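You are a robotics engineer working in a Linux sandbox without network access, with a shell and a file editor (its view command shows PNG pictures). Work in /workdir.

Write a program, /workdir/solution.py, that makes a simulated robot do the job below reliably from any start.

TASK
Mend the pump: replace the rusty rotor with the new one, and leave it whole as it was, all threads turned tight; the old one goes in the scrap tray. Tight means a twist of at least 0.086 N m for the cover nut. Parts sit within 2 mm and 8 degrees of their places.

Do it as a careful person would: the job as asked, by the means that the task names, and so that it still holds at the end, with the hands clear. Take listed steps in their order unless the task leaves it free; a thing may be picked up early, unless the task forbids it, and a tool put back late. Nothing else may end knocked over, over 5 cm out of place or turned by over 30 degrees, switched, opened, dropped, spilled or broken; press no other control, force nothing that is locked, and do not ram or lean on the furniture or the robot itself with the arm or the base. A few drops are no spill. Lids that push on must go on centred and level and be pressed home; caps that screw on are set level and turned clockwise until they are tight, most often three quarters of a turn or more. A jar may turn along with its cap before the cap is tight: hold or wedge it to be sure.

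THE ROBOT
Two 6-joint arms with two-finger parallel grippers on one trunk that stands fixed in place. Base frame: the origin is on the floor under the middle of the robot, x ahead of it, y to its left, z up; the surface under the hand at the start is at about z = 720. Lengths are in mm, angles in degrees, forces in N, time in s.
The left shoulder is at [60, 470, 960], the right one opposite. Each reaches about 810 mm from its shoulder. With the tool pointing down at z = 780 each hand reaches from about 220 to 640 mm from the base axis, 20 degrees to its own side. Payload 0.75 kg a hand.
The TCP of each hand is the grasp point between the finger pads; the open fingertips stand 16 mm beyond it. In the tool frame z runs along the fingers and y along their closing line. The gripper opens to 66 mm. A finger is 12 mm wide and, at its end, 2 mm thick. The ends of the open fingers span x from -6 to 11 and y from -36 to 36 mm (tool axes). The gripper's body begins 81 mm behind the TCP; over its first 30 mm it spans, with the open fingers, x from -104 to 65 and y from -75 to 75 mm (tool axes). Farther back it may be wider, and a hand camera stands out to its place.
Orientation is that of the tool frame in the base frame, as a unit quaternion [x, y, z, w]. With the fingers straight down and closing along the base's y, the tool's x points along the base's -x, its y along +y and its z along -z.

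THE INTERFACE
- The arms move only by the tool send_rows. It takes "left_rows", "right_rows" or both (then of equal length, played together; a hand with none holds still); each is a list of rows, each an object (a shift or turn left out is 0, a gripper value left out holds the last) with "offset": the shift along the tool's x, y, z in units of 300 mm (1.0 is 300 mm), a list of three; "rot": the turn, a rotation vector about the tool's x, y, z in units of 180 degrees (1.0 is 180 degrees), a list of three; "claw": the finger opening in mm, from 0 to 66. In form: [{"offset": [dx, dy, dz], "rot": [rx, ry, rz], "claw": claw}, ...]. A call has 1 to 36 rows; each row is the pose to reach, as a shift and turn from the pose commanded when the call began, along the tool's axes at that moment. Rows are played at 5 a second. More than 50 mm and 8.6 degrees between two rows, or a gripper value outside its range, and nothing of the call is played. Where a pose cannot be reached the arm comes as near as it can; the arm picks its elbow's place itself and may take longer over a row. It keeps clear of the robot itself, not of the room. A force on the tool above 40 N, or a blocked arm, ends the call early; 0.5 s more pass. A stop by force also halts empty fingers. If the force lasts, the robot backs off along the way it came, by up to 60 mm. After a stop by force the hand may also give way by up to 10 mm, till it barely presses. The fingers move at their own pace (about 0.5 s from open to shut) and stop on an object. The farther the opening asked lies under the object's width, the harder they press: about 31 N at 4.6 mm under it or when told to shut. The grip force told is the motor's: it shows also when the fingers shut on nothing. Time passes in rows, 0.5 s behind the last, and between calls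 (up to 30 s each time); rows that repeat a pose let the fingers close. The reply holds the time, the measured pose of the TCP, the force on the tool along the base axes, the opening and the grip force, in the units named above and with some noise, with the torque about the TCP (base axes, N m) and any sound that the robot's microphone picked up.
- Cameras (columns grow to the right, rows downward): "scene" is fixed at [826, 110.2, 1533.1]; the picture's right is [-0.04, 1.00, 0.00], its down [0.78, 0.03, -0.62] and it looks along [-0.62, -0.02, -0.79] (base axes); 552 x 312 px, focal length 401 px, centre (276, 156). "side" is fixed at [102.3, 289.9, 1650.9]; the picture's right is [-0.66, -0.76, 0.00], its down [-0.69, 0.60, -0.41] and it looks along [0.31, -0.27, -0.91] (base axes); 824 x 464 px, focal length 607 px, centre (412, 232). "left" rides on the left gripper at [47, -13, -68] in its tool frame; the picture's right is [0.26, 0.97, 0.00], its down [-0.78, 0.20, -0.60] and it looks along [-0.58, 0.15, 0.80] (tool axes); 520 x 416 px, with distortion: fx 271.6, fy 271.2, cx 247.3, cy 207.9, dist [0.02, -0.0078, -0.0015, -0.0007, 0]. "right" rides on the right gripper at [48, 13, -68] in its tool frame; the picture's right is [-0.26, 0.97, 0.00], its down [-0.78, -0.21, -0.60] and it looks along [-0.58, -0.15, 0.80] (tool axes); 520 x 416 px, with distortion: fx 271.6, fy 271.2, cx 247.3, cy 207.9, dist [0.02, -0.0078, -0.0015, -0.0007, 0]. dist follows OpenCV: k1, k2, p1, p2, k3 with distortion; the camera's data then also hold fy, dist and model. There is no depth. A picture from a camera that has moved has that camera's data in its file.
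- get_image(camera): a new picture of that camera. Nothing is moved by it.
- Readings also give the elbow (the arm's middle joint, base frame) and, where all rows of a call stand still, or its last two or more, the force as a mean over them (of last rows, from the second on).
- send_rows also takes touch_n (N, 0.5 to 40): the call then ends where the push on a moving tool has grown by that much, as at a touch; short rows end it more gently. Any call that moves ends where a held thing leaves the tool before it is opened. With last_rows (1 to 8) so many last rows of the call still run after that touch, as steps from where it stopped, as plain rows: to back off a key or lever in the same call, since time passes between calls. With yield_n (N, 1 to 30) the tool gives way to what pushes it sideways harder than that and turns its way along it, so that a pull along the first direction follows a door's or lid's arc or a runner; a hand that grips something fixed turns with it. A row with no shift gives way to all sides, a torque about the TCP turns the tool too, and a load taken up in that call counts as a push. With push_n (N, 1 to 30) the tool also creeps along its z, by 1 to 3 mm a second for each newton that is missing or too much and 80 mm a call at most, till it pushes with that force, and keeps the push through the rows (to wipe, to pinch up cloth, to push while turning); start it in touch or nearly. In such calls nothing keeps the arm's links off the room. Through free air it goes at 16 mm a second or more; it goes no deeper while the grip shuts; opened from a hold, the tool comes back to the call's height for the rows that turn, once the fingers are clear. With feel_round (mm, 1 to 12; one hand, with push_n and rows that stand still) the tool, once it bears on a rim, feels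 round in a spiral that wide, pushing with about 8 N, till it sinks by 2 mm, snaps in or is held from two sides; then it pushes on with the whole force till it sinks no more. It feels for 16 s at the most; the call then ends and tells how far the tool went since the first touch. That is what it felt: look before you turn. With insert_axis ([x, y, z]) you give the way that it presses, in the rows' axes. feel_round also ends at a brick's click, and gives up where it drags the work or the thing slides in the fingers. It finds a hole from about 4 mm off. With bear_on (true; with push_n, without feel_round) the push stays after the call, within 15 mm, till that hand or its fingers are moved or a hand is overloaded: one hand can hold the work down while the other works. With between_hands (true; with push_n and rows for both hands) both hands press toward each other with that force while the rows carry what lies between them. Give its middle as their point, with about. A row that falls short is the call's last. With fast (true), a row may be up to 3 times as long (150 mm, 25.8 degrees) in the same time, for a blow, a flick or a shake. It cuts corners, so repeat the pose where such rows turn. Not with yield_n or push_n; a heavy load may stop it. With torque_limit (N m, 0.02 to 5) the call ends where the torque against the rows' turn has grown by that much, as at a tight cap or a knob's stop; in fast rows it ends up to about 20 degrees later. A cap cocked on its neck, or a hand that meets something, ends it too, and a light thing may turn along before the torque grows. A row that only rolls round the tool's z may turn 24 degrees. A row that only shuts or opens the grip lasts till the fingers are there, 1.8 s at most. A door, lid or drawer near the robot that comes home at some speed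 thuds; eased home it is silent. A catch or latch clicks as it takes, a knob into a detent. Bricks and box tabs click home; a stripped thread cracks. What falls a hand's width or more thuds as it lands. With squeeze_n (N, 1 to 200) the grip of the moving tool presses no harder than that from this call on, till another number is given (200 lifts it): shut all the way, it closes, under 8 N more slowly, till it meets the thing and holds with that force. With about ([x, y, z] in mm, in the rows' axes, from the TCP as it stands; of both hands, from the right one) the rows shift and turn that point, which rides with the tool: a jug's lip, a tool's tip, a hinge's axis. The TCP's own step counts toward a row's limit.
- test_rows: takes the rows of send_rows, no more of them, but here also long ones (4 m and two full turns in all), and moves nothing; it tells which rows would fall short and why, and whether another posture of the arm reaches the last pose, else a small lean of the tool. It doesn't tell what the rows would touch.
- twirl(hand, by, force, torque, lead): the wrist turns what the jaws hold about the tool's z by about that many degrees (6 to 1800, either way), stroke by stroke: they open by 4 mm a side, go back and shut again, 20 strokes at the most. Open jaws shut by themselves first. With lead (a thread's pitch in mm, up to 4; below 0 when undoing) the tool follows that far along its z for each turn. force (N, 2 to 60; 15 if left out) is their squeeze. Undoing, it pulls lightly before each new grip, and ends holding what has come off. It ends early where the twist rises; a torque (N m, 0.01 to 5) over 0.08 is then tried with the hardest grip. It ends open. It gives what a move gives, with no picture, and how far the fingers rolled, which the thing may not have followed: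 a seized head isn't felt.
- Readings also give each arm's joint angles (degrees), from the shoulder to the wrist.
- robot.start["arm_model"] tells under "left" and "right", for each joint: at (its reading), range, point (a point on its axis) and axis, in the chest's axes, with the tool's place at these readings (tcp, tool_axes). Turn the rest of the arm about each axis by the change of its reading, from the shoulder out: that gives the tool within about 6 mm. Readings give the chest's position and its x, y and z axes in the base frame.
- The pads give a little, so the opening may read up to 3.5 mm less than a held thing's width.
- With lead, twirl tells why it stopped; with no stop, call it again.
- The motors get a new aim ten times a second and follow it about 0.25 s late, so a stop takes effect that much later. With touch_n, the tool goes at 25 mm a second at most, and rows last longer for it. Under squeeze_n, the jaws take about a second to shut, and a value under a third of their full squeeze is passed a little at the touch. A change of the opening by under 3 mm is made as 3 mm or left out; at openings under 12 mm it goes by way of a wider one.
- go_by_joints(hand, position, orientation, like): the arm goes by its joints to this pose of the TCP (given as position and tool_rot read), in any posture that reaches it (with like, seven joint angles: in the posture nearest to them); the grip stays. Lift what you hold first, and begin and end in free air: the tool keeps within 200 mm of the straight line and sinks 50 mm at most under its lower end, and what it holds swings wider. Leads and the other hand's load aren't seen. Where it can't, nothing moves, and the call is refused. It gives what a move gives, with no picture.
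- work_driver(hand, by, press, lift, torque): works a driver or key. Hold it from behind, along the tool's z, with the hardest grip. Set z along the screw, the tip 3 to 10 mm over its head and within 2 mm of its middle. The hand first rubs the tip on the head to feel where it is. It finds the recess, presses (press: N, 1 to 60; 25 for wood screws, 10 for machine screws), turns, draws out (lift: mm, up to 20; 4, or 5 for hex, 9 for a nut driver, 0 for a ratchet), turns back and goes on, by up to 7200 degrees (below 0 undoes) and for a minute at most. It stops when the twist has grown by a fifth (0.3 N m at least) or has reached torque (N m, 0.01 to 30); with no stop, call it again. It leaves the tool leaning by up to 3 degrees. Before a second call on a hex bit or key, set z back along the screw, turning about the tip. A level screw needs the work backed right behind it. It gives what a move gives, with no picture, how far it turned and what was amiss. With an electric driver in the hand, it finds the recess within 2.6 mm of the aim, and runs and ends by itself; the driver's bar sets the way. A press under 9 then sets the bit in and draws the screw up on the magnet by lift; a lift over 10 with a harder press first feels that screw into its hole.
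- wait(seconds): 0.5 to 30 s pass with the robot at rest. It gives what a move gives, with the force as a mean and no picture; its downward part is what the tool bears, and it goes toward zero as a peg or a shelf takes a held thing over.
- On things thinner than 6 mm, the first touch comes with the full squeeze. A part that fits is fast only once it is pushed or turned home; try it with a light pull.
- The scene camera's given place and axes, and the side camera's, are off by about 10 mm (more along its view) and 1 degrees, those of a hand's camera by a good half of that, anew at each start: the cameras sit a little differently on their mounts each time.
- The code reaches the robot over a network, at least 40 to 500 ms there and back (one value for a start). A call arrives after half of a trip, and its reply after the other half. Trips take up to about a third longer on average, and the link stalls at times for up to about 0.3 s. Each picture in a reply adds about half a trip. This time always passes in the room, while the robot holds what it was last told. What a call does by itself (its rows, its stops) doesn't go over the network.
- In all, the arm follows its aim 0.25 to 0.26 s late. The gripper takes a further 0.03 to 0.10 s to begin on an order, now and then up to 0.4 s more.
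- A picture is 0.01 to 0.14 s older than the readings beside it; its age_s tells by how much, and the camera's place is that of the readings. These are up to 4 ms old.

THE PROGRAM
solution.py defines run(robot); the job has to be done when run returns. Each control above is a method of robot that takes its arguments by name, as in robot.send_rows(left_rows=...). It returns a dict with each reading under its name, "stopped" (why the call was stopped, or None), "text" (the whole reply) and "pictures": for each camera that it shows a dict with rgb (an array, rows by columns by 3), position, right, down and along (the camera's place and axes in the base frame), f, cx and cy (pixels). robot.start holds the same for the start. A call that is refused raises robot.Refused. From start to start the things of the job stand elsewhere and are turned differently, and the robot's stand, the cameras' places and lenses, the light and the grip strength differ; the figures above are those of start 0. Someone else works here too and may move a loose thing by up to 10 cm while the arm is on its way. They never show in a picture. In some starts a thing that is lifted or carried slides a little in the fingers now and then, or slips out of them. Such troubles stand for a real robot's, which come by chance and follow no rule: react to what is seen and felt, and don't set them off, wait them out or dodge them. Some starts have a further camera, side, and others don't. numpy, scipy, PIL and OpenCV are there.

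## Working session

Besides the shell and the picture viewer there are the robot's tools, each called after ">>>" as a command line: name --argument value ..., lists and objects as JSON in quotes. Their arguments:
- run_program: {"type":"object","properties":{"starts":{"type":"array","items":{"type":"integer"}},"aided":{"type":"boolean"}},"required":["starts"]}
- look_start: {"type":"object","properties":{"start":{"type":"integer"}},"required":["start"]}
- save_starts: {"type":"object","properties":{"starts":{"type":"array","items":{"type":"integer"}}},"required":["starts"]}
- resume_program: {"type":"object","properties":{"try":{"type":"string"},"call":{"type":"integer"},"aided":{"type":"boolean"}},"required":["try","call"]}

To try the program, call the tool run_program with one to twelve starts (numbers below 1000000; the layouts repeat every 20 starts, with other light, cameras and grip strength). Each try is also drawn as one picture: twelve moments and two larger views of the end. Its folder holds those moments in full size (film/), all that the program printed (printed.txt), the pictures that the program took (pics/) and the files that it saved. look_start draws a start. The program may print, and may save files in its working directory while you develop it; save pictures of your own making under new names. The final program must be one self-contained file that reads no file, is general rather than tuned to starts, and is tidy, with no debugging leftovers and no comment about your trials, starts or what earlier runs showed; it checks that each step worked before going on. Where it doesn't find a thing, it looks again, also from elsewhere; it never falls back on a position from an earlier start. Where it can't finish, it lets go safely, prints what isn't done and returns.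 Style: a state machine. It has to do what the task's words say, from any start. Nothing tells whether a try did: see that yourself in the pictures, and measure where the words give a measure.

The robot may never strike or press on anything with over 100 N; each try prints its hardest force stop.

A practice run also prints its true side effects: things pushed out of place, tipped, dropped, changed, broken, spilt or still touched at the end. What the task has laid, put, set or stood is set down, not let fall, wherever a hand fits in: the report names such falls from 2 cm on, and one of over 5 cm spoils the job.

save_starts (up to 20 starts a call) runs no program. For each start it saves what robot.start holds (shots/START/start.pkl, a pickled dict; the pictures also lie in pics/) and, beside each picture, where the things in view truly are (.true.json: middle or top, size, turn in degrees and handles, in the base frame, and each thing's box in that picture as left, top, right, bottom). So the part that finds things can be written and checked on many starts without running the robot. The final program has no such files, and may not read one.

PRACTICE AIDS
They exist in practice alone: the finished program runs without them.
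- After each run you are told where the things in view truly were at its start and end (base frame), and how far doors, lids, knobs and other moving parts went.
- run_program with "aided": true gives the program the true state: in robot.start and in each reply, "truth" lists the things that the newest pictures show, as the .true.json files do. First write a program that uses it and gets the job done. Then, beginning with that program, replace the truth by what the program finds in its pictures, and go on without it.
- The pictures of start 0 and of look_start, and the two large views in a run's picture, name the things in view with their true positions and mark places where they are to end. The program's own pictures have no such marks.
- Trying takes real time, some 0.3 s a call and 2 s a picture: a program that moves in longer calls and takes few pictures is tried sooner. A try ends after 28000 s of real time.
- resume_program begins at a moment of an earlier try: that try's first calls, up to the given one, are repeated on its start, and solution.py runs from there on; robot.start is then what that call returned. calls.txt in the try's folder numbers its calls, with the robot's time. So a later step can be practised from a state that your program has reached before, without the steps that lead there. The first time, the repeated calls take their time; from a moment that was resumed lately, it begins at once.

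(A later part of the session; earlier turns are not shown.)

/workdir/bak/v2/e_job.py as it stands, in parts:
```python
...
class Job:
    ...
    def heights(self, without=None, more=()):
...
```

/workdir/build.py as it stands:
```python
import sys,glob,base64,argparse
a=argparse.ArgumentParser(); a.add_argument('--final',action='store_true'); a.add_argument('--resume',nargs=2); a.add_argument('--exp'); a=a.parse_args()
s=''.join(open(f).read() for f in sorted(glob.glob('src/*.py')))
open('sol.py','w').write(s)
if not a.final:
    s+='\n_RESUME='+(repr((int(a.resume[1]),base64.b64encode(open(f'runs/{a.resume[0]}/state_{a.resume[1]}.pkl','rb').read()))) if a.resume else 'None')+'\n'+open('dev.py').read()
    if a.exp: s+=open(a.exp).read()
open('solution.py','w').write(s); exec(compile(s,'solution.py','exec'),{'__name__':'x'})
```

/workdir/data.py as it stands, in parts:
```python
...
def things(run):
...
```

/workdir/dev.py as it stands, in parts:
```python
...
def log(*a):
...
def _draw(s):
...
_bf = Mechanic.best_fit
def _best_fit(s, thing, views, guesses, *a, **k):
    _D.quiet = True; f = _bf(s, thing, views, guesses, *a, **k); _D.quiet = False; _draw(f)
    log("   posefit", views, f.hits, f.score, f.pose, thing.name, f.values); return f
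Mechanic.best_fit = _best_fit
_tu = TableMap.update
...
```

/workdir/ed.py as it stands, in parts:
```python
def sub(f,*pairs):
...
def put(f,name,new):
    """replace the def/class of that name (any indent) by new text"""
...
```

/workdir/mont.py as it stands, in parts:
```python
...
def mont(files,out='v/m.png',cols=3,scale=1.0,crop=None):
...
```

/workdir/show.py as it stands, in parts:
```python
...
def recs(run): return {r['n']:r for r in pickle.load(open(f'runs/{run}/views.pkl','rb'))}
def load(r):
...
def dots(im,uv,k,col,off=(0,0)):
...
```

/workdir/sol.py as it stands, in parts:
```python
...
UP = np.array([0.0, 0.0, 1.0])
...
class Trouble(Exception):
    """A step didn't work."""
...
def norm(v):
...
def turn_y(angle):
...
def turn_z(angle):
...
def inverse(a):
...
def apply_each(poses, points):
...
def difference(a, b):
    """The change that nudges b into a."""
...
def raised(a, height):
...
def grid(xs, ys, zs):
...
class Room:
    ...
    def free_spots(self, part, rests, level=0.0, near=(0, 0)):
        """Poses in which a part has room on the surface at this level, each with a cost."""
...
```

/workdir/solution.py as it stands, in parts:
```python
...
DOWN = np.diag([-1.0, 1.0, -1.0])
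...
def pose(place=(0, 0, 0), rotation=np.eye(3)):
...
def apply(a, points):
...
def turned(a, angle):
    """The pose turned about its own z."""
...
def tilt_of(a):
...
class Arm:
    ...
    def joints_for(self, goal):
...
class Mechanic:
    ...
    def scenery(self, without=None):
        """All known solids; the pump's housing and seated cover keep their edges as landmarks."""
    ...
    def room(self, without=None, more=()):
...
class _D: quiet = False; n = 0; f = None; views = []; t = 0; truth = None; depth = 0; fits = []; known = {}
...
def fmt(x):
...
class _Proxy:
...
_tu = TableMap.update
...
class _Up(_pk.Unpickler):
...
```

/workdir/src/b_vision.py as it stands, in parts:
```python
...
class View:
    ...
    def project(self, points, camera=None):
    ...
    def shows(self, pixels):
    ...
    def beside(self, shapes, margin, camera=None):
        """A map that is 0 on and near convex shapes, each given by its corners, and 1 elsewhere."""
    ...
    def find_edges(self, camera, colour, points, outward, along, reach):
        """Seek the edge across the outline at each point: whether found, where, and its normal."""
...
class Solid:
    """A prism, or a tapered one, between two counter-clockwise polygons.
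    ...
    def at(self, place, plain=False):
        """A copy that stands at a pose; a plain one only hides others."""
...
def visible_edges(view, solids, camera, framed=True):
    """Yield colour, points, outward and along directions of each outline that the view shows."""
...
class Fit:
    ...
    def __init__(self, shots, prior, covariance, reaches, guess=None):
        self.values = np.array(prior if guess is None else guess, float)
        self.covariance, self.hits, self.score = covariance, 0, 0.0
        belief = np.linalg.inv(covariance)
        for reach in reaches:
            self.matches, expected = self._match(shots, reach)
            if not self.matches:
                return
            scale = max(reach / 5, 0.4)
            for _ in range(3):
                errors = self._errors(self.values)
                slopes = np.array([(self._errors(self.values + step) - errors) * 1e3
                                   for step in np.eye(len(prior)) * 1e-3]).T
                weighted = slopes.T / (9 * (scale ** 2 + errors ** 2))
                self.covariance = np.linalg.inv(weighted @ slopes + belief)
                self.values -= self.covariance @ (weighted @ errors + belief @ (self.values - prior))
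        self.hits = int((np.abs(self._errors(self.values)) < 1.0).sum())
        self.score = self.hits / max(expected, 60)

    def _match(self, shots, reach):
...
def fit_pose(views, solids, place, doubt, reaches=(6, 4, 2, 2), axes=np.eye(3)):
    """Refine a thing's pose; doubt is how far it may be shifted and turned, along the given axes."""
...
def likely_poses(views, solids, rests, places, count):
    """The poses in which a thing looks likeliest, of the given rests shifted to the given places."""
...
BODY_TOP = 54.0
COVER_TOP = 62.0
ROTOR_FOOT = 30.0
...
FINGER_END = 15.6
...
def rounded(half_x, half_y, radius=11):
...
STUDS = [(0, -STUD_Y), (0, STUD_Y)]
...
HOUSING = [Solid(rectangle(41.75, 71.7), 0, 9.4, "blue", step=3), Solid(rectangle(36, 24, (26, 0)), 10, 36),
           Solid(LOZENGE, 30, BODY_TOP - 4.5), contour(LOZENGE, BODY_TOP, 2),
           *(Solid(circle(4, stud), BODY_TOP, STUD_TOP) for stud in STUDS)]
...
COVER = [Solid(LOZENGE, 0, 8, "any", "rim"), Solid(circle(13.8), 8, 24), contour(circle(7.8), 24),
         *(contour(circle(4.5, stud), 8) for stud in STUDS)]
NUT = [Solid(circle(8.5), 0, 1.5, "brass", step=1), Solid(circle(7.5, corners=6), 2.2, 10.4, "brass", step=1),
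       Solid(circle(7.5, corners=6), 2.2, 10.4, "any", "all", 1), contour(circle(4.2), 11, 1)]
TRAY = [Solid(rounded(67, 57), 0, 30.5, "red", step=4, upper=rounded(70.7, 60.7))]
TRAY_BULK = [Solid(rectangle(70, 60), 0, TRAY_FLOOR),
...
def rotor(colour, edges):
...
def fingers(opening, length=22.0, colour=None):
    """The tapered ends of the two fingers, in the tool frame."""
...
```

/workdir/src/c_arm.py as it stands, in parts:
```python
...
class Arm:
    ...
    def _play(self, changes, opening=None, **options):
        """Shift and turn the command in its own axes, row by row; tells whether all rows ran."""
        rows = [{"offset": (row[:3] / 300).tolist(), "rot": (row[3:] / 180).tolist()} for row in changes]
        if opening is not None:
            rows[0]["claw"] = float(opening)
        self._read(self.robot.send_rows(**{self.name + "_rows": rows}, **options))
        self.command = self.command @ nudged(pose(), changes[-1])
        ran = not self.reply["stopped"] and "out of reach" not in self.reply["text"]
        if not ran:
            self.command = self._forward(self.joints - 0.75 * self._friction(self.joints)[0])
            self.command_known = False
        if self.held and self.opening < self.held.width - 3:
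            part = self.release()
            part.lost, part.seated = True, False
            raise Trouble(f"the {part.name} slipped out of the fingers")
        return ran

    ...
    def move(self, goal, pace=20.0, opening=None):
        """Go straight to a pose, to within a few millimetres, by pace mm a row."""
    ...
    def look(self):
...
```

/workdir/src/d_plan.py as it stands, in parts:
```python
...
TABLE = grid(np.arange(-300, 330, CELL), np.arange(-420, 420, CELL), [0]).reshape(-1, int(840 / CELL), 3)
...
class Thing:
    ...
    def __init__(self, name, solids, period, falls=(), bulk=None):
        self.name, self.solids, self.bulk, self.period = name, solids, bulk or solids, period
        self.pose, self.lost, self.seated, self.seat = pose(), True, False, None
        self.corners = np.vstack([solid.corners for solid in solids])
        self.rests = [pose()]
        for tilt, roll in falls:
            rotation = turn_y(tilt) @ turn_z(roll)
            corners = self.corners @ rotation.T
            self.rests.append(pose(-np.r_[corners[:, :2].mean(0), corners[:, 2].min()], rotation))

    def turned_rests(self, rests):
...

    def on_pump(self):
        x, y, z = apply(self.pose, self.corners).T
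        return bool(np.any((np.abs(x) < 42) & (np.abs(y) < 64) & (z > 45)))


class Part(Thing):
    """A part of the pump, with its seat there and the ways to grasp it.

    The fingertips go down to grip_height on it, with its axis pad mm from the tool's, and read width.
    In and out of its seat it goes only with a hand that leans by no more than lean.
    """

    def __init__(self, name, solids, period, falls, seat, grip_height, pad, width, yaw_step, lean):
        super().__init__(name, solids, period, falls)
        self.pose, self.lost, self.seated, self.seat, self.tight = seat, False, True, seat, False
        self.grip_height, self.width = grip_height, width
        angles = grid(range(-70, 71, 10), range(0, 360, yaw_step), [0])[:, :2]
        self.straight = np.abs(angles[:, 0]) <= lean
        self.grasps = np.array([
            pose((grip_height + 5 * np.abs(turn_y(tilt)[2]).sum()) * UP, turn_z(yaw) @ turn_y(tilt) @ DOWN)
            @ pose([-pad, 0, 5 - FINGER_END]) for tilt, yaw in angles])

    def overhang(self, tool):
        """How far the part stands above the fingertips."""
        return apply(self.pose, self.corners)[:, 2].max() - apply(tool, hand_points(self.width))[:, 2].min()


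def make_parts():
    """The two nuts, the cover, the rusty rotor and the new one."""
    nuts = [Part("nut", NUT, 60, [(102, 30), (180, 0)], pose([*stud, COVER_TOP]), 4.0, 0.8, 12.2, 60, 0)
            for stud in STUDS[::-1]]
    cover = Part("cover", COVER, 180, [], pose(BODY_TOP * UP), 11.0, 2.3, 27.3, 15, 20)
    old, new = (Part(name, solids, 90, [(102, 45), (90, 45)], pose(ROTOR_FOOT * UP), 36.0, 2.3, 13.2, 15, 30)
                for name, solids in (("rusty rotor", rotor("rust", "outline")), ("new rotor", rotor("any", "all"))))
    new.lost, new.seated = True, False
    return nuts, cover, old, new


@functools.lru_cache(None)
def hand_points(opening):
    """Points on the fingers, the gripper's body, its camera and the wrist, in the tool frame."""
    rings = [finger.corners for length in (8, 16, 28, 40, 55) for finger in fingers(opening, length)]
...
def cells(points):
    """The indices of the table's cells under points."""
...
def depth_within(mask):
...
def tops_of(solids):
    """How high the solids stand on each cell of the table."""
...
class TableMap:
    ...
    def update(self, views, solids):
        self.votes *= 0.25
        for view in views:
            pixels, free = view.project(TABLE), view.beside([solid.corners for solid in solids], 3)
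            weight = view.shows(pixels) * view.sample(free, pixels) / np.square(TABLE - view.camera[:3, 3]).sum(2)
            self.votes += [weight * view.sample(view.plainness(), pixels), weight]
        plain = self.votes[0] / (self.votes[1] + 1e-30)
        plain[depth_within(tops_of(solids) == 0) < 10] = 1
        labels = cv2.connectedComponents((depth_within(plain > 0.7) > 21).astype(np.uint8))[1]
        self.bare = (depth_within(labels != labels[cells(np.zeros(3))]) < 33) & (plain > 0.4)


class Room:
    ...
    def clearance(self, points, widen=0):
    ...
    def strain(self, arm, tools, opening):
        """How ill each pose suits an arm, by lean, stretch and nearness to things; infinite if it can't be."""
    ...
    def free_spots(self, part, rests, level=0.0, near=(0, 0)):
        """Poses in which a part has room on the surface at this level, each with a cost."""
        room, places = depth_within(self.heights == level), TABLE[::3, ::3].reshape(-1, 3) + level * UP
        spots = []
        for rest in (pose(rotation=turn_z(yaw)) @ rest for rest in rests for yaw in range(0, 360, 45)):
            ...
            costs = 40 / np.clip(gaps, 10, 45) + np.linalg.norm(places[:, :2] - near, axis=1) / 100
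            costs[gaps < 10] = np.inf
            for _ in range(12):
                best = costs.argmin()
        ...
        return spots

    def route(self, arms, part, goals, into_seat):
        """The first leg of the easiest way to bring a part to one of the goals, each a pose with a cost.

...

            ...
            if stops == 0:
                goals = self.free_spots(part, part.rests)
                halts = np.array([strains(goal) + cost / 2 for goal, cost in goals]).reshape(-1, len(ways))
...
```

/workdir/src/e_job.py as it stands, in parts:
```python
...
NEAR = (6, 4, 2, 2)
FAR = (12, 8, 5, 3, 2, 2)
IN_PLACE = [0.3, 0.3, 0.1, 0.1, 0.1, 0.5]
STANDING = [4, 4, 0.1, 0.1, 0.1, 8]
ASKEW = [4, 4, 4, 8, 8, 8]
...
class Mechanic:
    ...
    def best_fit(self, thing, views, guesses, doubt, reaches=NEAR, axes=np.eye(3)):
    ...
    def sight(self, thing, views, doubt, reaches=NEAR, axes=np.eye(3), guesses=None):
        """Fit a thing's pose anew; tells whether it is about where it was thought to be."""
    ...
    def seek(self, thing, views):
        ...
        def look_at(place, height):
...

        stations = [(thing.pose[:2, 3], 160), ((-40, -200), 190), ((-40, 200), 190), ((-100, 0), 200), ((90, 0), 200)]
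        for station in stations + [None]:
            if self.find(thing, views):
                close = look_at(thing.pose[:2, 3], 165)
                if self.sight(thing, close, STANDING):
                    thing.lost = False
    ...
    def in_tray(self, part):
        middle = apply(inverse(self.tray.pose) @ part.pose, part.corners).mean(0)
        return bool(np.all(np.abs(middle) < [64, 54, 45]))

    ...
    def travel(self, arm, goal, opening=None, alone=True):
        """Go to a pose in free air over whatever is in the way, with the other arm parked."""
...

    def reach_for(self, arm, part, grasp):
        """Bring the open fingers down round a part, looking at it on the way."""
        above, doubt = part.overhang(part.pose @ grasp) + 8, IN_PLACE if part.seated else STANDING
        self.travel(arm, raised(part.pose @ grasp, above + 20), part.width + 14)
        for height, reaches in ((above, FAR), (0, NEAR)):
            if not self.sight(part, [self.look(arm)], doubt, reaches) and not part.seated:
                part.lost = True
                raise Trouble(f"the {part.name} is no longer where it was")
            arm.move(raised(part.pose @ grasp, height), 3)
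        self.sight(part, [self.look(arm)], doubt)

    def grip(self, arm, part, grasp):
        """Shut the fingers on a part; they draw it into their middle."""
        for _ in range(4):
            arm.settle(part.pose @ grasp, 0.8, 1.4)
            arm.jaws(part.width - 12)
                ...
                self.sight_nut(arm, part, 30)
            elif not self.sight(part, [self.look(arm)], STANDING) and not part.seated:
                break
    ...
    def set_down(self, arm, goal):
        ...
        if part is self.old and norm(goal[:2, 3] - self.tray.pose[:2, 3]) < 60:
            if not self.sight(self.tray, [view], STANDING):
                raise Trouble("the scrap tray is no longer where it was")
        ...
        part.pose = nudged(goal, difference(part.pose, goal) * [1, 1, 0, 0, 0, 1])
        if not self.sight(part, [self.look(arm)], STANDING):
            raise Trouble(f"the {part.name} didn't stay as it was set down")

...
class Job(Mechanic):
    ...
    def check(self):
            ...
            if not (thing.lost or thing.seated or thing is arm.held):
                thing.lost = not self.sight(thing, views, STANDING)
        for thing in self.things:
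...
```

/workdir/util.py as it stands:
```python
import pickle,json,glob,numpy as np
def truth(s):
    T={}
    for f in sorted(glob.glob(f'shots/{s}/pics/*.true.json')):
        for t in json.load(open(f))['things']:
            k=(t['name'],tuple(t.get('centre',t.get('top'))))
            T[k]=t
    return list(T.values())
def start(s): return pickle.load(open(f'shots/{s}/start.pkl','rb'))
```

```bash
cd /workdir && cat > t33.py <<'EOF'
from data import *
from show import dots
from mont import mont
ims=[]; A=[]
for s in (20,24,28,34,36,39):
    run=f'021_start{s}'; K=things(run); R=recs(run); V=[load(R[n]) for n in R if 30<n<=53 and 'tool' in R[n]]
    f=fit_pose(V,TRAY+[x.at(inverse(K['scrap tray']),True) for x in HOUSING],K['scrap tray'],[4,4,.01,.01,.01,8])
    for v in V:
        cam=inverse(f.pose)@v.camera
        for col,P,O,AL in visible_edges(v,TRAY+[x.at(inverse(K['scrap tray']),True) for x in HOUSING],cam):
            ok,px,nn=v.find_edges(cam,col,P,O,AL,5)
            top=P[:,2]>30; foot=P[:,2]<0.1; sx=np.sign(P[:,0]); sy=np.sign(P[:,1])
            J=lambda d:((v.project(P+0.01*d,cam)-v.project(P,cam))*nn).sum(1)*100
            jx,jy,jz=J(sx[:,None]*[1,0,0]),J(sy[:,None]*[0,1,0]),J(np.array([0,0,1.]))
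            flat=(np.abs(P[:,0])<55)|(np.abs(P[:,1])<45)
            e=((px-v.project(P,cam))*nn).sum(1)
            A.append(np.c_[jx*top,jy*top,jz*top,jx*foot,jy*foot,jz*foot,(jx+jy)*~flat*top,(jx+jy)*~flat*foot,e][ok&(top|foot)])
    if s in(20,34):
        for v in V[3:7]:
            im=cv2.resize(v.rgb[:,:,::-1],None,fx=2.5,fy=2.5,interpolation=cv2.INTER_CUBIC); cam=inverse(f.pose)@v.camera
            for col,P,O,AL in visible_edges(v,TRAY,cam): dots(im,v.project(P,cam),2.5,(0,255,0))
            c=np.clip(v.project(np.array([0,0,15.]),cam)*2.5,190,[1110,850]).astype(int); ims.append(im[c[1]-190:c[1]+190,c[0]-190:c[0]+190])
A=np.vstack(A); w=np.ones(len(A))
for i in range(20):
    x=np.linalg.lstsq(A[:,:-1]*w[:,None],A[:,-1]*w,rcond=None)[0]; r=A[:,-1]-A[:,:-1]@x; w=1/np.sqrt(.25+r*r)
print(x,np.mean(abs(A[:,-1])<1),np.mean(abs(r)<1)); mont(ims,cols=4)
EOF
python t33.py
```

```text
[-0.27 -0.62 -2.06 -0.38  0.84  1.94  0.12  0.92] 0.46049102537652153 0.797606767072416
```

View /workdir/v/m.png

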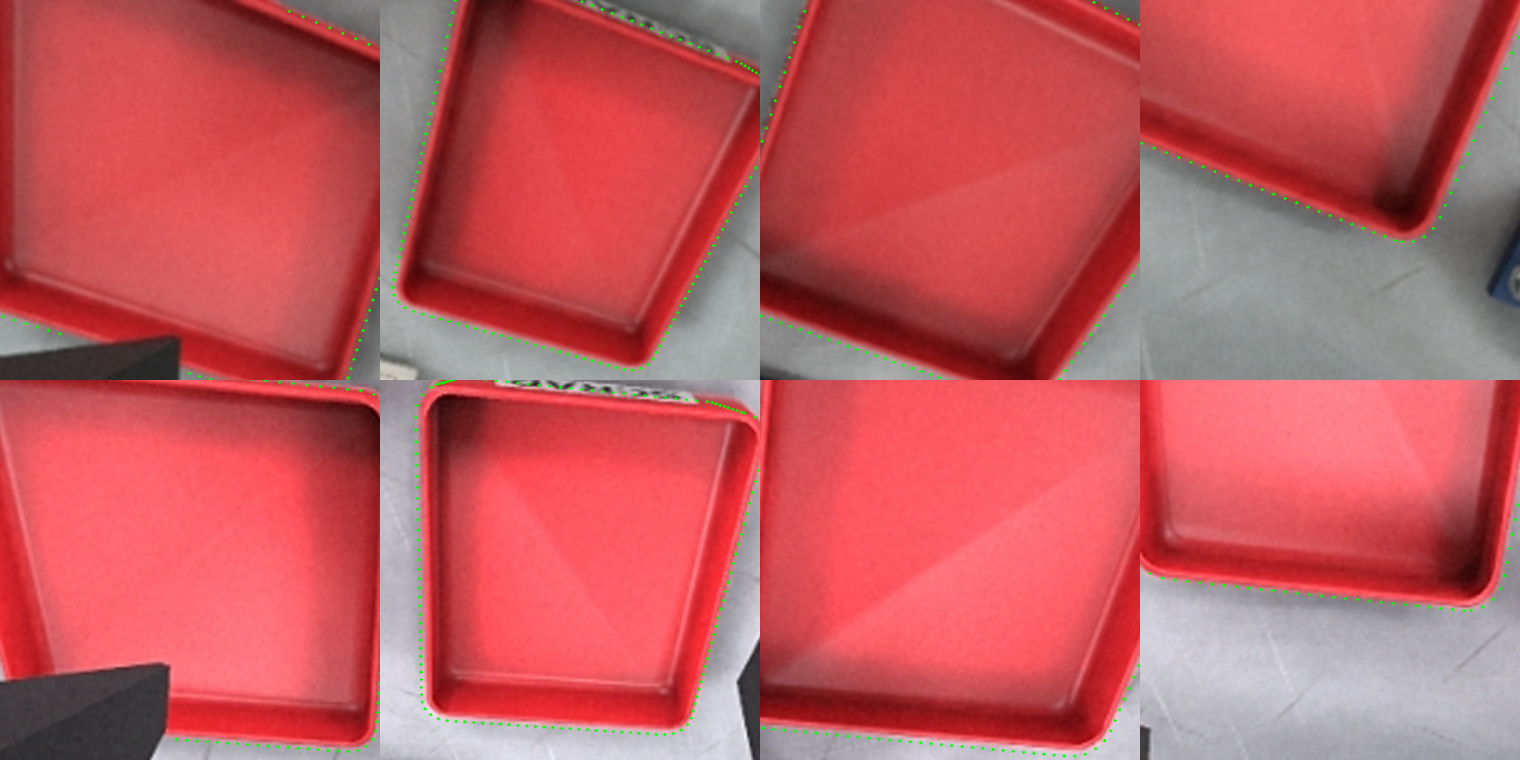

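```bash
cd /workdir && python - <<'EOF'
from ed import *
sub('src/b_vision.py',('Solid(rounded(67, 57), 0, 30.5, "red", step=4, upper=rounded(70.7, 60.7))','Solid(rounded(67, 57.5), 1.5, 28.5, "red", step=4, upper=rounded(70.3, 60.1))'))
sub('src/d_plan.py',
("""        plain[depth_within(tops_of(solids) == 0) < 10] = 1
""","""        from_known = depth_within(tops_of(solids) == 0)
        plain[from_known < 13] = 1
"""),
("""        self.bare = (depth_within(labels != labels[cells(np.zeros(3))]) < 33) & (plain > 0.4)""",
"""        from_stretch = depth_within(labels != labels[cells(np.zeros(3))])
        self.bare = (np.minimum(from_stretch, from_known) < 33) & (cv2.medianBlur(np.float32(plain), 5) > 0.4)"""),
("""            costs[gaps < 10] = np.inf
""","""            costs += np.where(gaps < 10, np.inf, np.maximum(places[:, 0] - 80, 0) / 40)
"""))
EOF
python build.py; cat > off.py <<'EOF'
"""offline access to checkpoints: from off import *; job=state(RUN,N)"""
import io,os
exec(open('solution.py').read())
class _R:
    start={}; Refused=RuntimeError
_D.f=open('/tmp/off.log','w'); _D.robot=_Proxy(_R())
def state(run,n):
    job,_D.origin=_Up(open(f'runs/{run}/state_{n}.pkl','rb')).load()
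    fresh=make_parts(); fresh=[*fresh[1:],*fresh[0]]
    for a,b in zip(job.parts,fresh): a.__dict__.update({k:v for k,v in b.__dict__.items() if k not in("pose","lost","seated","tight")})
    job.tray.solids=TRAY; _tu(job.table,[],job.scenery()); return job
EOF
cat > t34.py <<'EOF'
from off import *
for s,n in ((21,359),(24,359),(28,344),(36,365),(39,380)):
    job=state(f'021_start{s}',n); p=job.new; room=job.room(p); t=_time.time()
    st=room.strain(job.arms[0],p.pose@p.grasps,27); ok=np.isfinite(st)
    print(s,fmt(p.pose),'picks',ok.sum(),[(round(tilt_of(g[:3,:3]@DOWN)),fmt(p.pose@g),round(c,1)) for g,c in zip(p.grasps[ok],st[ok])] if s==39 else '')
    try: r=room.route(job.arms,p,[(turned(p.seat,y),0) for y in range(0,360,90)],True); print(fmt(r),fmt(p.pose@r[1]),fmt(r[2]@r[1]),_time.time()-t)
    except Trouble as e: print(e)
arm=job.arms[0]
for g in p.grasps:
    T=p.pose@g
    if T[2,2]<-0.6 and abs(T[2,1])<0.2: print(round(tilt_of(g[:3,:3]@DOWN)),fmt(T),arm.joints_for(T).round(),room.clearance(apply(T,hand_points(27))).round(1),apply(T,hand_points(27))[:,2].min().round(1))
EOF
python t34.py
```

```text
Traceback (most recent call last):
  File "/workdir/t34.py", line 3, in <module>
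    job=state(f'021_start{s}',n); p=job.new; room=job.room(p); t=_time.time()
                                                                 ^^^^^
NameError: name '_time' is not defined
```

```bash
cd /workdir && sed -i 's/^from off import \*/exec(open("off.py").read())/' t34.py && python t34.py
```

```text
21 <63.0 -235.6 -3.4 yaw 20 lean -0.7 1.9> picks 156 
[right <2.0 1.1 51.6 yaw 30 lean -0.0 -0.0 v> <0.0 0.0 30.0 yaw 0 lean 0.0 0.0> True] <63.8 -232.1 48.1 yaw 50 lean -0.7 1.9 v> <2.0 1.1 81.6 yaw 30 lean -0.0 -0.0 v> 0.05850028991699219
24 <94.9 -156.3 -2.6 yaw -12 lean -1.7 0.2> picks 162 
[right <1.2 2.0 51.6 yaw 60 lean -0.0 -0.0 v> <0.0 0.0 30.0 yaw 0 lean 0.0 0.0> True] <94.9 -154.4 49.0 yaw 48 lean -1.7 0.2 v> <1.2 2.0 81.6 yaw 60 lean -0.0 -0.0 v> 0.040749549865722656
28 <84.1 -116.2 -0.2 yaw -5 lean -0.0 0.0> picks 86 
[left <0.3 -0.3 52.6 yaw -45 lean -7.1 7.1 v> <0.0 0.0 30.0 yaw 0 lean 0.0 0.0> True] <84.4 -116.5 52.5 yaw -50 lean -6.5 7.7 v> <0.3 -0.3 82.6 yaw -45 lean -7.1 7.1 v> 0.0323183536529541
36 <117.1 -196.7 -2.1 yaw 15 lean -1.1 2.4> picks 171 
[right <1.6 1.6 51.6 yaw 45 lean -0.0 -0.0 v> <0.0 0.0 30.0 yaw 0 lean 0.0 0.0> True] <117.3 -192.5 49.4 yaw 60 lean -1.1 2.4 v> <1.6 1.6 81.6 yaw 45 lean -0.0 -0.0 v> 0.04222822189331055
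39 <0.3 -183.5 19.1 yaw 168 lean -0.0 78.0 v> picks 0 []
no hand can move the new rotor from where it is
70 <0.3 -232.5 18.1 yaw -90 lean 0.0 -32.0 v> [ 29.  40. 104.  59.  33.  67.] -58.6 3.8
60 <0.3 -234.2 16.6 yaw -90 lean 0.0 -42.0 v> [ 25.  42. 107.  78.  39.  46.] -93.3 3.6
50 <0.3 -235.3 14.9 yaw -90 lean 0.0 -52.0 v> [ 22.  46. 107.  90.  47.  32.] -132.3 -6.6
50 <0.3 -232.5 18.5 yaw 90 lean 0.0 -52.0 v> [  22.   46.  107.   90.   47. -148.] -65.6 -2.4
60 <0.3 -230.7 19.7 yaw 90 lean 0.0 -42.0 v> [  26.   42.  106.   78.   39. -133.] -32.6 2.8
70 <0.3 -228.6 20.5 yaw 90 lean 0.0 -32.0 v> [  29.   40.  104.   59.   33. -112.] -12.0 3.2
```

```bash
cd /workdir && python - <<'EOF'
from ed import *
sub('src/c_arm.py',('rows[0]["claw"] = float(opening)','rows[0]["claw"] = float(np.clip(opening, 0, 66))'))
sub('src/b_vision.py',
("self.covariance, self.hits, self.score = covariance, 0, 0.0","self.covariance, self.hits, self.score = covariance, 0, 0.0"),
("self.matches, expected = self._match(shots, reach)","self.matches, self.visible = self._match(shots, reach)"),
("self.hits / max(expected, 60)","self.hits / max(self.visible, 60)"))
f='src/d_plan.py'
sub(f,
("""        self.rests = [pose()]
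        for tilt, roll in falls:
            rotation = turn_y(tilt) @ turn_z(roll)
            corners = self.corners @ rotation.T
            self.rests.append(pose(-np.r_[corners[:, :2].mean(0), corners[:, 2].min()], rotation))
""","""        self.rests = [pose()] + [self.lying(tilt, roll) for tilt, roll in falls]

    def lying(self, tilt, roll):
        rotation = turn_y(tilt) @ turn_z(roll)
        corners = self.corners @ rotation.T
        return pose(-np.r_[corners[:, :2].mean(0), corners[:, 2].min()], rotation)
"""))
put(f,'Part','''
class Part(Thing):
    """A part of the pump, with its seat there and the ways to grasp it.

    The fingertips go down to grip_height on it, with its axis pad mm from the tool's, and read width.
    In and out of its seat it goes only in grasps that are tilted by no more than lean.
    """

    def __init__(self, name, solids, period, falls, seat, *, grip_height, pad, width, yaw_step, tilts, lean):
        super().__init__(name, solids, period, falls)
        self.pose, self.lost, self.seated, self.seat, self.tight = seat, False, True, seat, False
        self.grip_height, self.width = grip_height, width
        angles = grid(tilts, range(0, 360, yaw_step), [0])[:, :2]
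        self.straight = np.abs(angles[:, 0]) <= lean
        self.grasps = np.array([
            pose((grip_height + 5 * np.abs(turn_y(tilt)[2]).sum()) * UP, turn_z(yaw) @ turn_y(tilt) @ DOWN)
            @ pose([-pad, 0, 5 - FINGER_END]) for tilt, yaw in angles])

    def overhang(self, tool):
        """How far the part stands above the fingertips."""
        tips = np.vstack([finger.corners for finger in fingers(self.width)])
        return apply(self.pose, self.corners)[:, 2].max() - apply(tool, tips)[:, 2].min()
''')
put(f,'make_parts','''
def make_parts():
    """The two nuts, the cover, the rusty rotor and the new one."""
    nuts = [Part("nut", NUT, 60, [(102, 30), (180, 0)], pose([*stud, COVER_TOP]),
                 grip_height=4, pad=0.8, width=12.2, yaw_step=60, tilts=range(-40, 41, 10), lean=0)
            for stud in STUDS[::-1]]
    cover = Part("cover", COVER, 180, [], pose(BODY_TOP * UP),
                 grip_height=11, pad=2.3, width=27.3, yaw_step=15, tilts=range(-40, 41, 10), lean=20)
    old, new = (Part(name, solids, 90, [(101, 45), (90, 45)], pose(ROTOR_FOOT * UP),
                     grip_height=36, pad=2.3, width=13.2, yaw_step=15, tilts=range(-120, 121, 10), lean=30)
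                for name, solids in (("rusty rotor", rotor("rust", "outline")), ("new rotor", rotor("any", "all"))))
    new.lost, new.seated = True, False
    return nuts, cover, old, new
''')
f='src/e_job.py'
put(f,'find','''
    def sight_loose(self, part, view, reaches=NEAR):
        """Sight a part that rests on something, and may be turned otherwise than it seemed."""
        return self.sight(part, [view], STANDING, reaches, guesses=[turned(part.pose, yaw) for yaw in (0, -15, 15, 30)])

    def is_gone(self, thing, views):
        """Whether the views show a thing's place without the thing."""
        fit = self.best_fit(thing, views, [thing.pose], [2, 2, 1.5, 1, 1, 5])
        return fit.visible > 40 and fit.hits < 0.33 * fit.visible

    def find(self, thing, views, within=np.inf):
        """Search views for a thing, on the table, on other things and on its seat; tells whether it shows."""
        others = [part for part in self.parts if part not in (thing, self.cover) and not part.lost]
        for view in views:
            view.maps["free"] *= view.beside([apply(part.pose, part.corners) for part in others], 2)
        places = TABLE + tops_of(self.scenery(thing))[..., None] * UP
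        places = places[(depth_within(~self.table.bare) < 25 + np.abs(thing.corners[:, :2]).max())
                        & (np.linalg.norm(TABLE[..., :2] - thing.middle()[:2], axis=2) < within)]
        best, best_score = None, 0.5
        for rests in map(thing.turned_rests, (thing.rests[:1], thing.rests[1:])):
            guesses = likely_poses(views, thing.solids, rests, places, 8)
            if thing.seat is not None:
                guesses += likely_poses(views, thing.solids, rests, thing.seat[:3, 3] + grid([0], [0], range(24)), 3)
            for guess in guesses:
                fit = self.best_fit(thing, views, [guess], STANDING, FAR[1:])
                askew = self.best_fit(thing, views, [fit.pose], ASKEW, FAR[1:])
                change = difference(askew.pose, fit.pose)
                if change[2] > -5 and max(fit.score, askew.score - 0.05) > best_score:
                    propped = askew.score > fit.score + 0.1 and (change[2] > 3 or norm(change[3:5]) > 5)
                    best, best_score = (askew if propped else fit).pose, max(fit.score, askew.score - 0.05)
            if best_score > 0.68:
                break
        if best is not None:
            twins = [turned(best, angle) for angle in range(0, 360, thing.period)]
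            thing.pose = min(twins, key=lambda twin: norm(difference(twin, thing.pose)[3:]))
        return best is not None
''')
sub(f,
("if self.sight(thing, close, STANDING):","if self.find(thing, close, 25):"),
("close = look_at(thing.pose[:2, 3], 165)","close = look_at(thing.middle()[:2], 165)"),
("stations = [(thing.pose[:2, 3], 160)","stations = [(thing.middle()[:2], 160)"),
("thing.lost = not self.sight(thing, views, STANDING)","thing.lost = self.is_gone(thing, views)"),
("""        middle = apply(inverse(self.tray.pose) @ part.pose, part.corners).mean(0)
        return bool(np.all(np.abs(middle) < [64, 54, 45]))""","""        return bool(np.all(np.abs(apply(inverse(self.tray.pose), part.middle())) < [64, 54, 45]))"""),
("elif not self.sight(part, [self.look(arm)], STANDING) and not part.seated:","elif not (part.seated or self.sight_loose(part, self.look(arm))):"),
("""        if not self.sight(part, [self.look(arm)], STANDING):
            raise Trouble(f"the {part.name} didn't""","""        if not self.sight_loose(part, self.look(arm)):
            part.lost = True
            raise Trouble(f"the {part.name} didn't"""),
("if not self.sight(self.tray, [view], STANDING):","if self.is_gone(self.tray, [view]):"))
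put(f,'reach_for','''
    def reach_for(self, arm, part, grasp):
        """Bring the open fingers down round a part, looking at it on the way."""
        above = part.overhang(part.pose @ grasp) + 8
        self.travel(arm, raised(part.pose @ grasp, above + 20), part.width + 14)
        for height, reaches in ((above, FAR), (0, NEAR)):
            view = self.look(arm)
            if part.seated:
                self.sight(part, [view], IN_PLACE)
            elif not self.sight_loose(part, view, reaches) and self.is_gone(part, [view]):
                part.lost = True
                raise Trouble(f"the {part.name} is no longer where it was")
            arm.move(raised(part.pose @ grasp, height), 3)
        self.sight(part, [self.look(arm)], IN_PLACE if part.seated else STANDING)
''')
sub('src/d_plan.py',("""    def on_pump(self):""","""    def middle(self):
        return apply(self.pose, self.corners).mean(0)

    def on_pump(self):"""))
sub('dev.py',("_D.quiet = True; f = _bf(s, thing, views, guesses, *a, **k); _D.quiet = False; _draw(f)\n","_D.quiet = True; f = _bf(s, thing, views, guesses, *a, **k); _D.quiet = False\n    if len(views) < 2 or f.score > 0.5: _draw(f)\n"),
('log("   posefit", views, f.hits, f.score, f.pose, thing.name','log("   posefit", views[-1:], f.hits, f.score, f.pose, thing.name'))
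EOF
python build.py; sed -i "s/ if s==39 else '')/[:0])/; /^arm=job/,\$d" t34.py; python t34.py
```

```text
21 <63.0 -235.6 -3.4 yaw 20 lean -0.7 1.9> picks 156 []
[right <2.0 1.1 51.6 yaw 30 lean -0.0 -0.0 v> <0.0 0.0 30.0 yaw 0 lean 0.0 0.0> True] <63.8 -232.1 48.1 yaw 50 lean -0.7 1.9 v> <2.0 1.1 81.6 yaw 30 lean -0.0 -0.0 v> 0.07296991348266602
24 <94.9 -156.3 -2.6 yaw -12 lean -1.7 0.2> picks 162 []
[right <1.2 2.0 51.6 yaw 60 lean -0.0 -0.0 v> <0.0 0.0 30.0 yaw 0 lean 0.0 0.0> True] <94.9 -154.4 49.0 yaw 48 lean -1.7 0.2 v> <1.2 2.0 81.6 yaw 60 lean -0.0 -0.0 v> 0.04181265830993652
28 <84.1 -116.2 -0.2 yaw -5 lean -0.0 0.0> picks 86 []
[left <0.3 -0.3 52.6 yaw -45 lean -7.1 7.1 v> <0.0 0.0 30.0 yaw 0 lean 0.0 0.0> True] <84.4 -116.5 52.5 yaw -50 lean -6.5 7.7 v> <0.3 -0.3 82.6 yaw -45 lean -7.1 7.1 v> 0.03726363182067871
36 <117.1 -196.7 -2.1 yaw 15 lean -1.1 2.4> picks 171 []
[right <1.6 1.6 51.6 yaw 45 lean -0.0 -0.0 v> <0.0 0.0 30.0 yaw 0 lean 0.0 0.0> True] <117.3 -192.5 49.4 yaw 60 lean -1.1 2.4 v> <1.6 1.6 81.6 yaw 45 lean -0.0 -0.0 v> 0.04221200942993164
39 <0.3 -183.5 19.1 yaw 168 lean -0.0 78.0 v> picks 17 []
no hand can move the new rotor from where it is
```

```bash
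cd /workdir; cat > t35.py <<'EOF'
exec(open("off.py").read())
job=state('021_start39',380); p=job.new; room=job.room(p)
tl=np.array([round(tilt_of(g[:3,:3]@DOWN)) for g in p.grasps])
for rest in p.rests:
    sp=room.free_spots(p,[rest]); print([tuple(s[:2,3].round().astype(int).tolist()) for s,_ in sp[:12]])
    for arm in job.arms:
        S=np.array([room.strain(arm,s@p.grasps,27) for s,_ in sp]); Rr=np.array([arm.reaches(s@p.grasps,6)&(apply_each(s@p.grasps,hand_points(27))[...,2].min(1)>1) for s,_ in sp])
        print(round(tilt_of(rest)),arm.name,{int(t):(int(np.isfinite(S[:,tl==t]).sum()),int(Rr[:,tl==t].sum())) for t in np.unique(tl)})
cv2.imwrite('v/m.png',cv2.resize(cv2.applyColorMap(room.heights.astype(np.uint8)[::-1,::-1],cv2.COLORMAP_JET),None,fx=3,fy=3,interpolation=0))
EOF
python t35.py
```

```text
[(-21, -132), (-48, -168), (96, -60), (96, 57), (24, -114), (69, -96), (-21, -204), (-147, 102), (-93, 183), (-147, 147), (-93, -186), (-147, -159)]
0 right {0: (1056, 1064), 10: (2080, 2156), 20: (1968, 2160), 30: (1892, 2192), 40: (1564, 2044), 50: (1044, 1812), 60: (428, 1528), 70: (0, 0), 80: (0, 0), 90: (0, 0), 100: (0, 0), 110: (0, 0), 120: (0, 0)}
0 left {0: (748, 796), 10: (1524, 1696), 20: (1636, 2072), 30: (1600, 2168), 40: (1432, 2176), 50: (1044, 2096), 60: (412, 1876), 70: (0, 0), 80: (0, 0), 90: (0, 0), 100: (0, 0), 110: (0, 0), 120: (0, 0)}
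[(-49, -123), (-67, -168), (68, -96), (68, 66), (-112, -186), (-139, 174), (-58, -213), (-4, -114), (77, -51), (-157, -168), (-175, 147), (-103, -231)]
101 right {0: (0, 0), 10: (0, 0), 20: (0, 0), 30: (0, 0), 40: (0, 0), 50: (0, 0), 60: (34, 76), 70: (53, 90), 80: (69, 90), 90: (160, 190), 100: (262, 284), 110: (173, 187), 120: (84, 90)}
101 left {0: (0, 0), 10: (0, 0), 20: (0, 0), 30: (0, 0), 40: (0, 0), 50: (0, 0), 60: (26, 75), 70: (39, 74), 80: (53, 76), 90: (92, 137), 100: (146, 202), 110: (101, 130), 120: (59, 68)}
[(-49, -123), (-67, -168), (68, 66), (68, -69), (-112, -186), (-139, 174), (-58, -213), (-4, -114), (-157, -168), (41, -105), (-175, 147), (-103, -231)]
90 right {0: (0, 0), 10: (0, 0), 20: (0, 0), 30: (0, 0), 40: (14, 67), 50: (103, 240), 60: (152, 261), 70: (254, 363), 80: (357, 439), 90: (381, 452), 100: (374, 444), 110: (302, 360), 120: (208, 276)}
90 left {0: (0, 0), 10: (0, 0), 20: (0, 0), 30: (0, 0), 40: (14, 74), 50: (80, 239), 60: (108, 238), 70: (160, 302), 80: (241, 396), 90: (261, 374), 100: (262, 381), 110: (200, 312), 120: (139, 236)}
```

```bash
cd /workdir && python - <<'EOF'
from ed import *
sub('src/d_plan.py',("[(101, 45), (90, 45)]","[(101, 45)]"),("goals = self.free_spots(part, part.rests)","goals = self.free_spots(part, part.rests[:2])"))
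sub('src/e_job.py',("""            twins = [turned(best, angle) for angle in range(0, 360, thing.period)]
            thing.pose = min(twins, key=lambda twin: norm(difference(twin, thing.pose)[3:]))
""","""            reversed_ = thing is self.cover and best[:3, 0] @ thing.pose[:3, 0] < 0
            thing.pose = turned(best, 180 * reversed_)
"""))
EOF
python build.py; python t34.py | tail -2; python build.py --resume 021_start39 362; ls runs/021_start39 | grep state | tr '\n' ' '; sed -n 360,364p runs/021_start39/calls.txt | cut -c1-100
```

```text
39 <0.3 -183.5 19.1 yaw 168 lean -0.0 78.0 v> picks 17 []
no hand can move the new rotor from where it is
state_0.pkl state_150.pkl state_158.pkl state_265.pkl state_274.pkl state_308.pkl state_317.pkl state_347.pkl state_356.pkl state_362.pkl state_364.pkl state_380.pkl state_382.pkl state_390.pkl state_392.pkl state_400.pkl state_402.pkl state_410.pkl state_412.pkl state_420.pkl state_422.pkl state_430.pkl state_45.pkl state_53.pkl 360 593.2 s get_image
361 596.7 s send_rows
362 596.9 s get_image
363 598.4 s send_rows
364 599.9 s send_rows
```

>>> resume_program --try "021_start39" --call 362 --aided true

```text
start 39: the program ran to its end; ended at 1301 s after 406 calls; force stops 0; side effects: none; picture: runs/022_start39/film.png
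truly, at the start (base frame, mm): rotor middle [417.0, -161.0, 751.0], turned -148.0 degrees; pump cover middle [420.0, 70.0, 786.0], turned -90.0 degrees; cover nut middle [420.0, 118.0, 788.0], turned -90.0 degrees; cover nut middle [420.0, 22.0, 788.0], turned -90.0 degrees; rusty rotor middle [420.0, 70.0, 781.0], turned -90.0 degrees; scrap top [460.0, 240.0, 724.0], turned -90.0 degrees; scrap tray middle [460.0, 240.0, 735.0], turned -90.0 degrees; kitchen roll middle [670.0, 270.0, 835.0], turned 90.0 degrees; rotor rest middle [490.0, -100.0, 731.0], turned -90.0 degrees; leaflet middle [684.0, -12.0, 853.0], turned -90.0 degrees
truly, at the end (base frame, mm): rotor middle [420.0, 70.0, 781.0], turned -179.0 degrees; pump cover middle [420.0, 70.0, 786.0], turned -90.0 degrees; cover nut middle [420.0, 118.0, 788.0], turned -66.0 degrees; cover nut middle [420.0, 22.0, 788.0], turned 105.0 degrees; rusty rotor middle [462.0, 245.0, 755.0], turned -136.0 degrees; scrap top [460.0, 240.0, 724.0], turned -90.0 degrees; folded blue shorts middle [379.0, -412.0, 744.0], turned -89.0 degrees; folded blue shorts middle [383.0, -408.0, 728.0], turned -91.0 degrees; scrap tray middle [460.0, 240.0, 735.0], turned -90.0 degrees; kitchen roll middle [670.0, 270.0, 835.0], turned 90.0 degrees; rotor rest middle [490.0, -100.0, 731.0], turned -90.0 degrees
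362 the new rotor is no longer where it was
```

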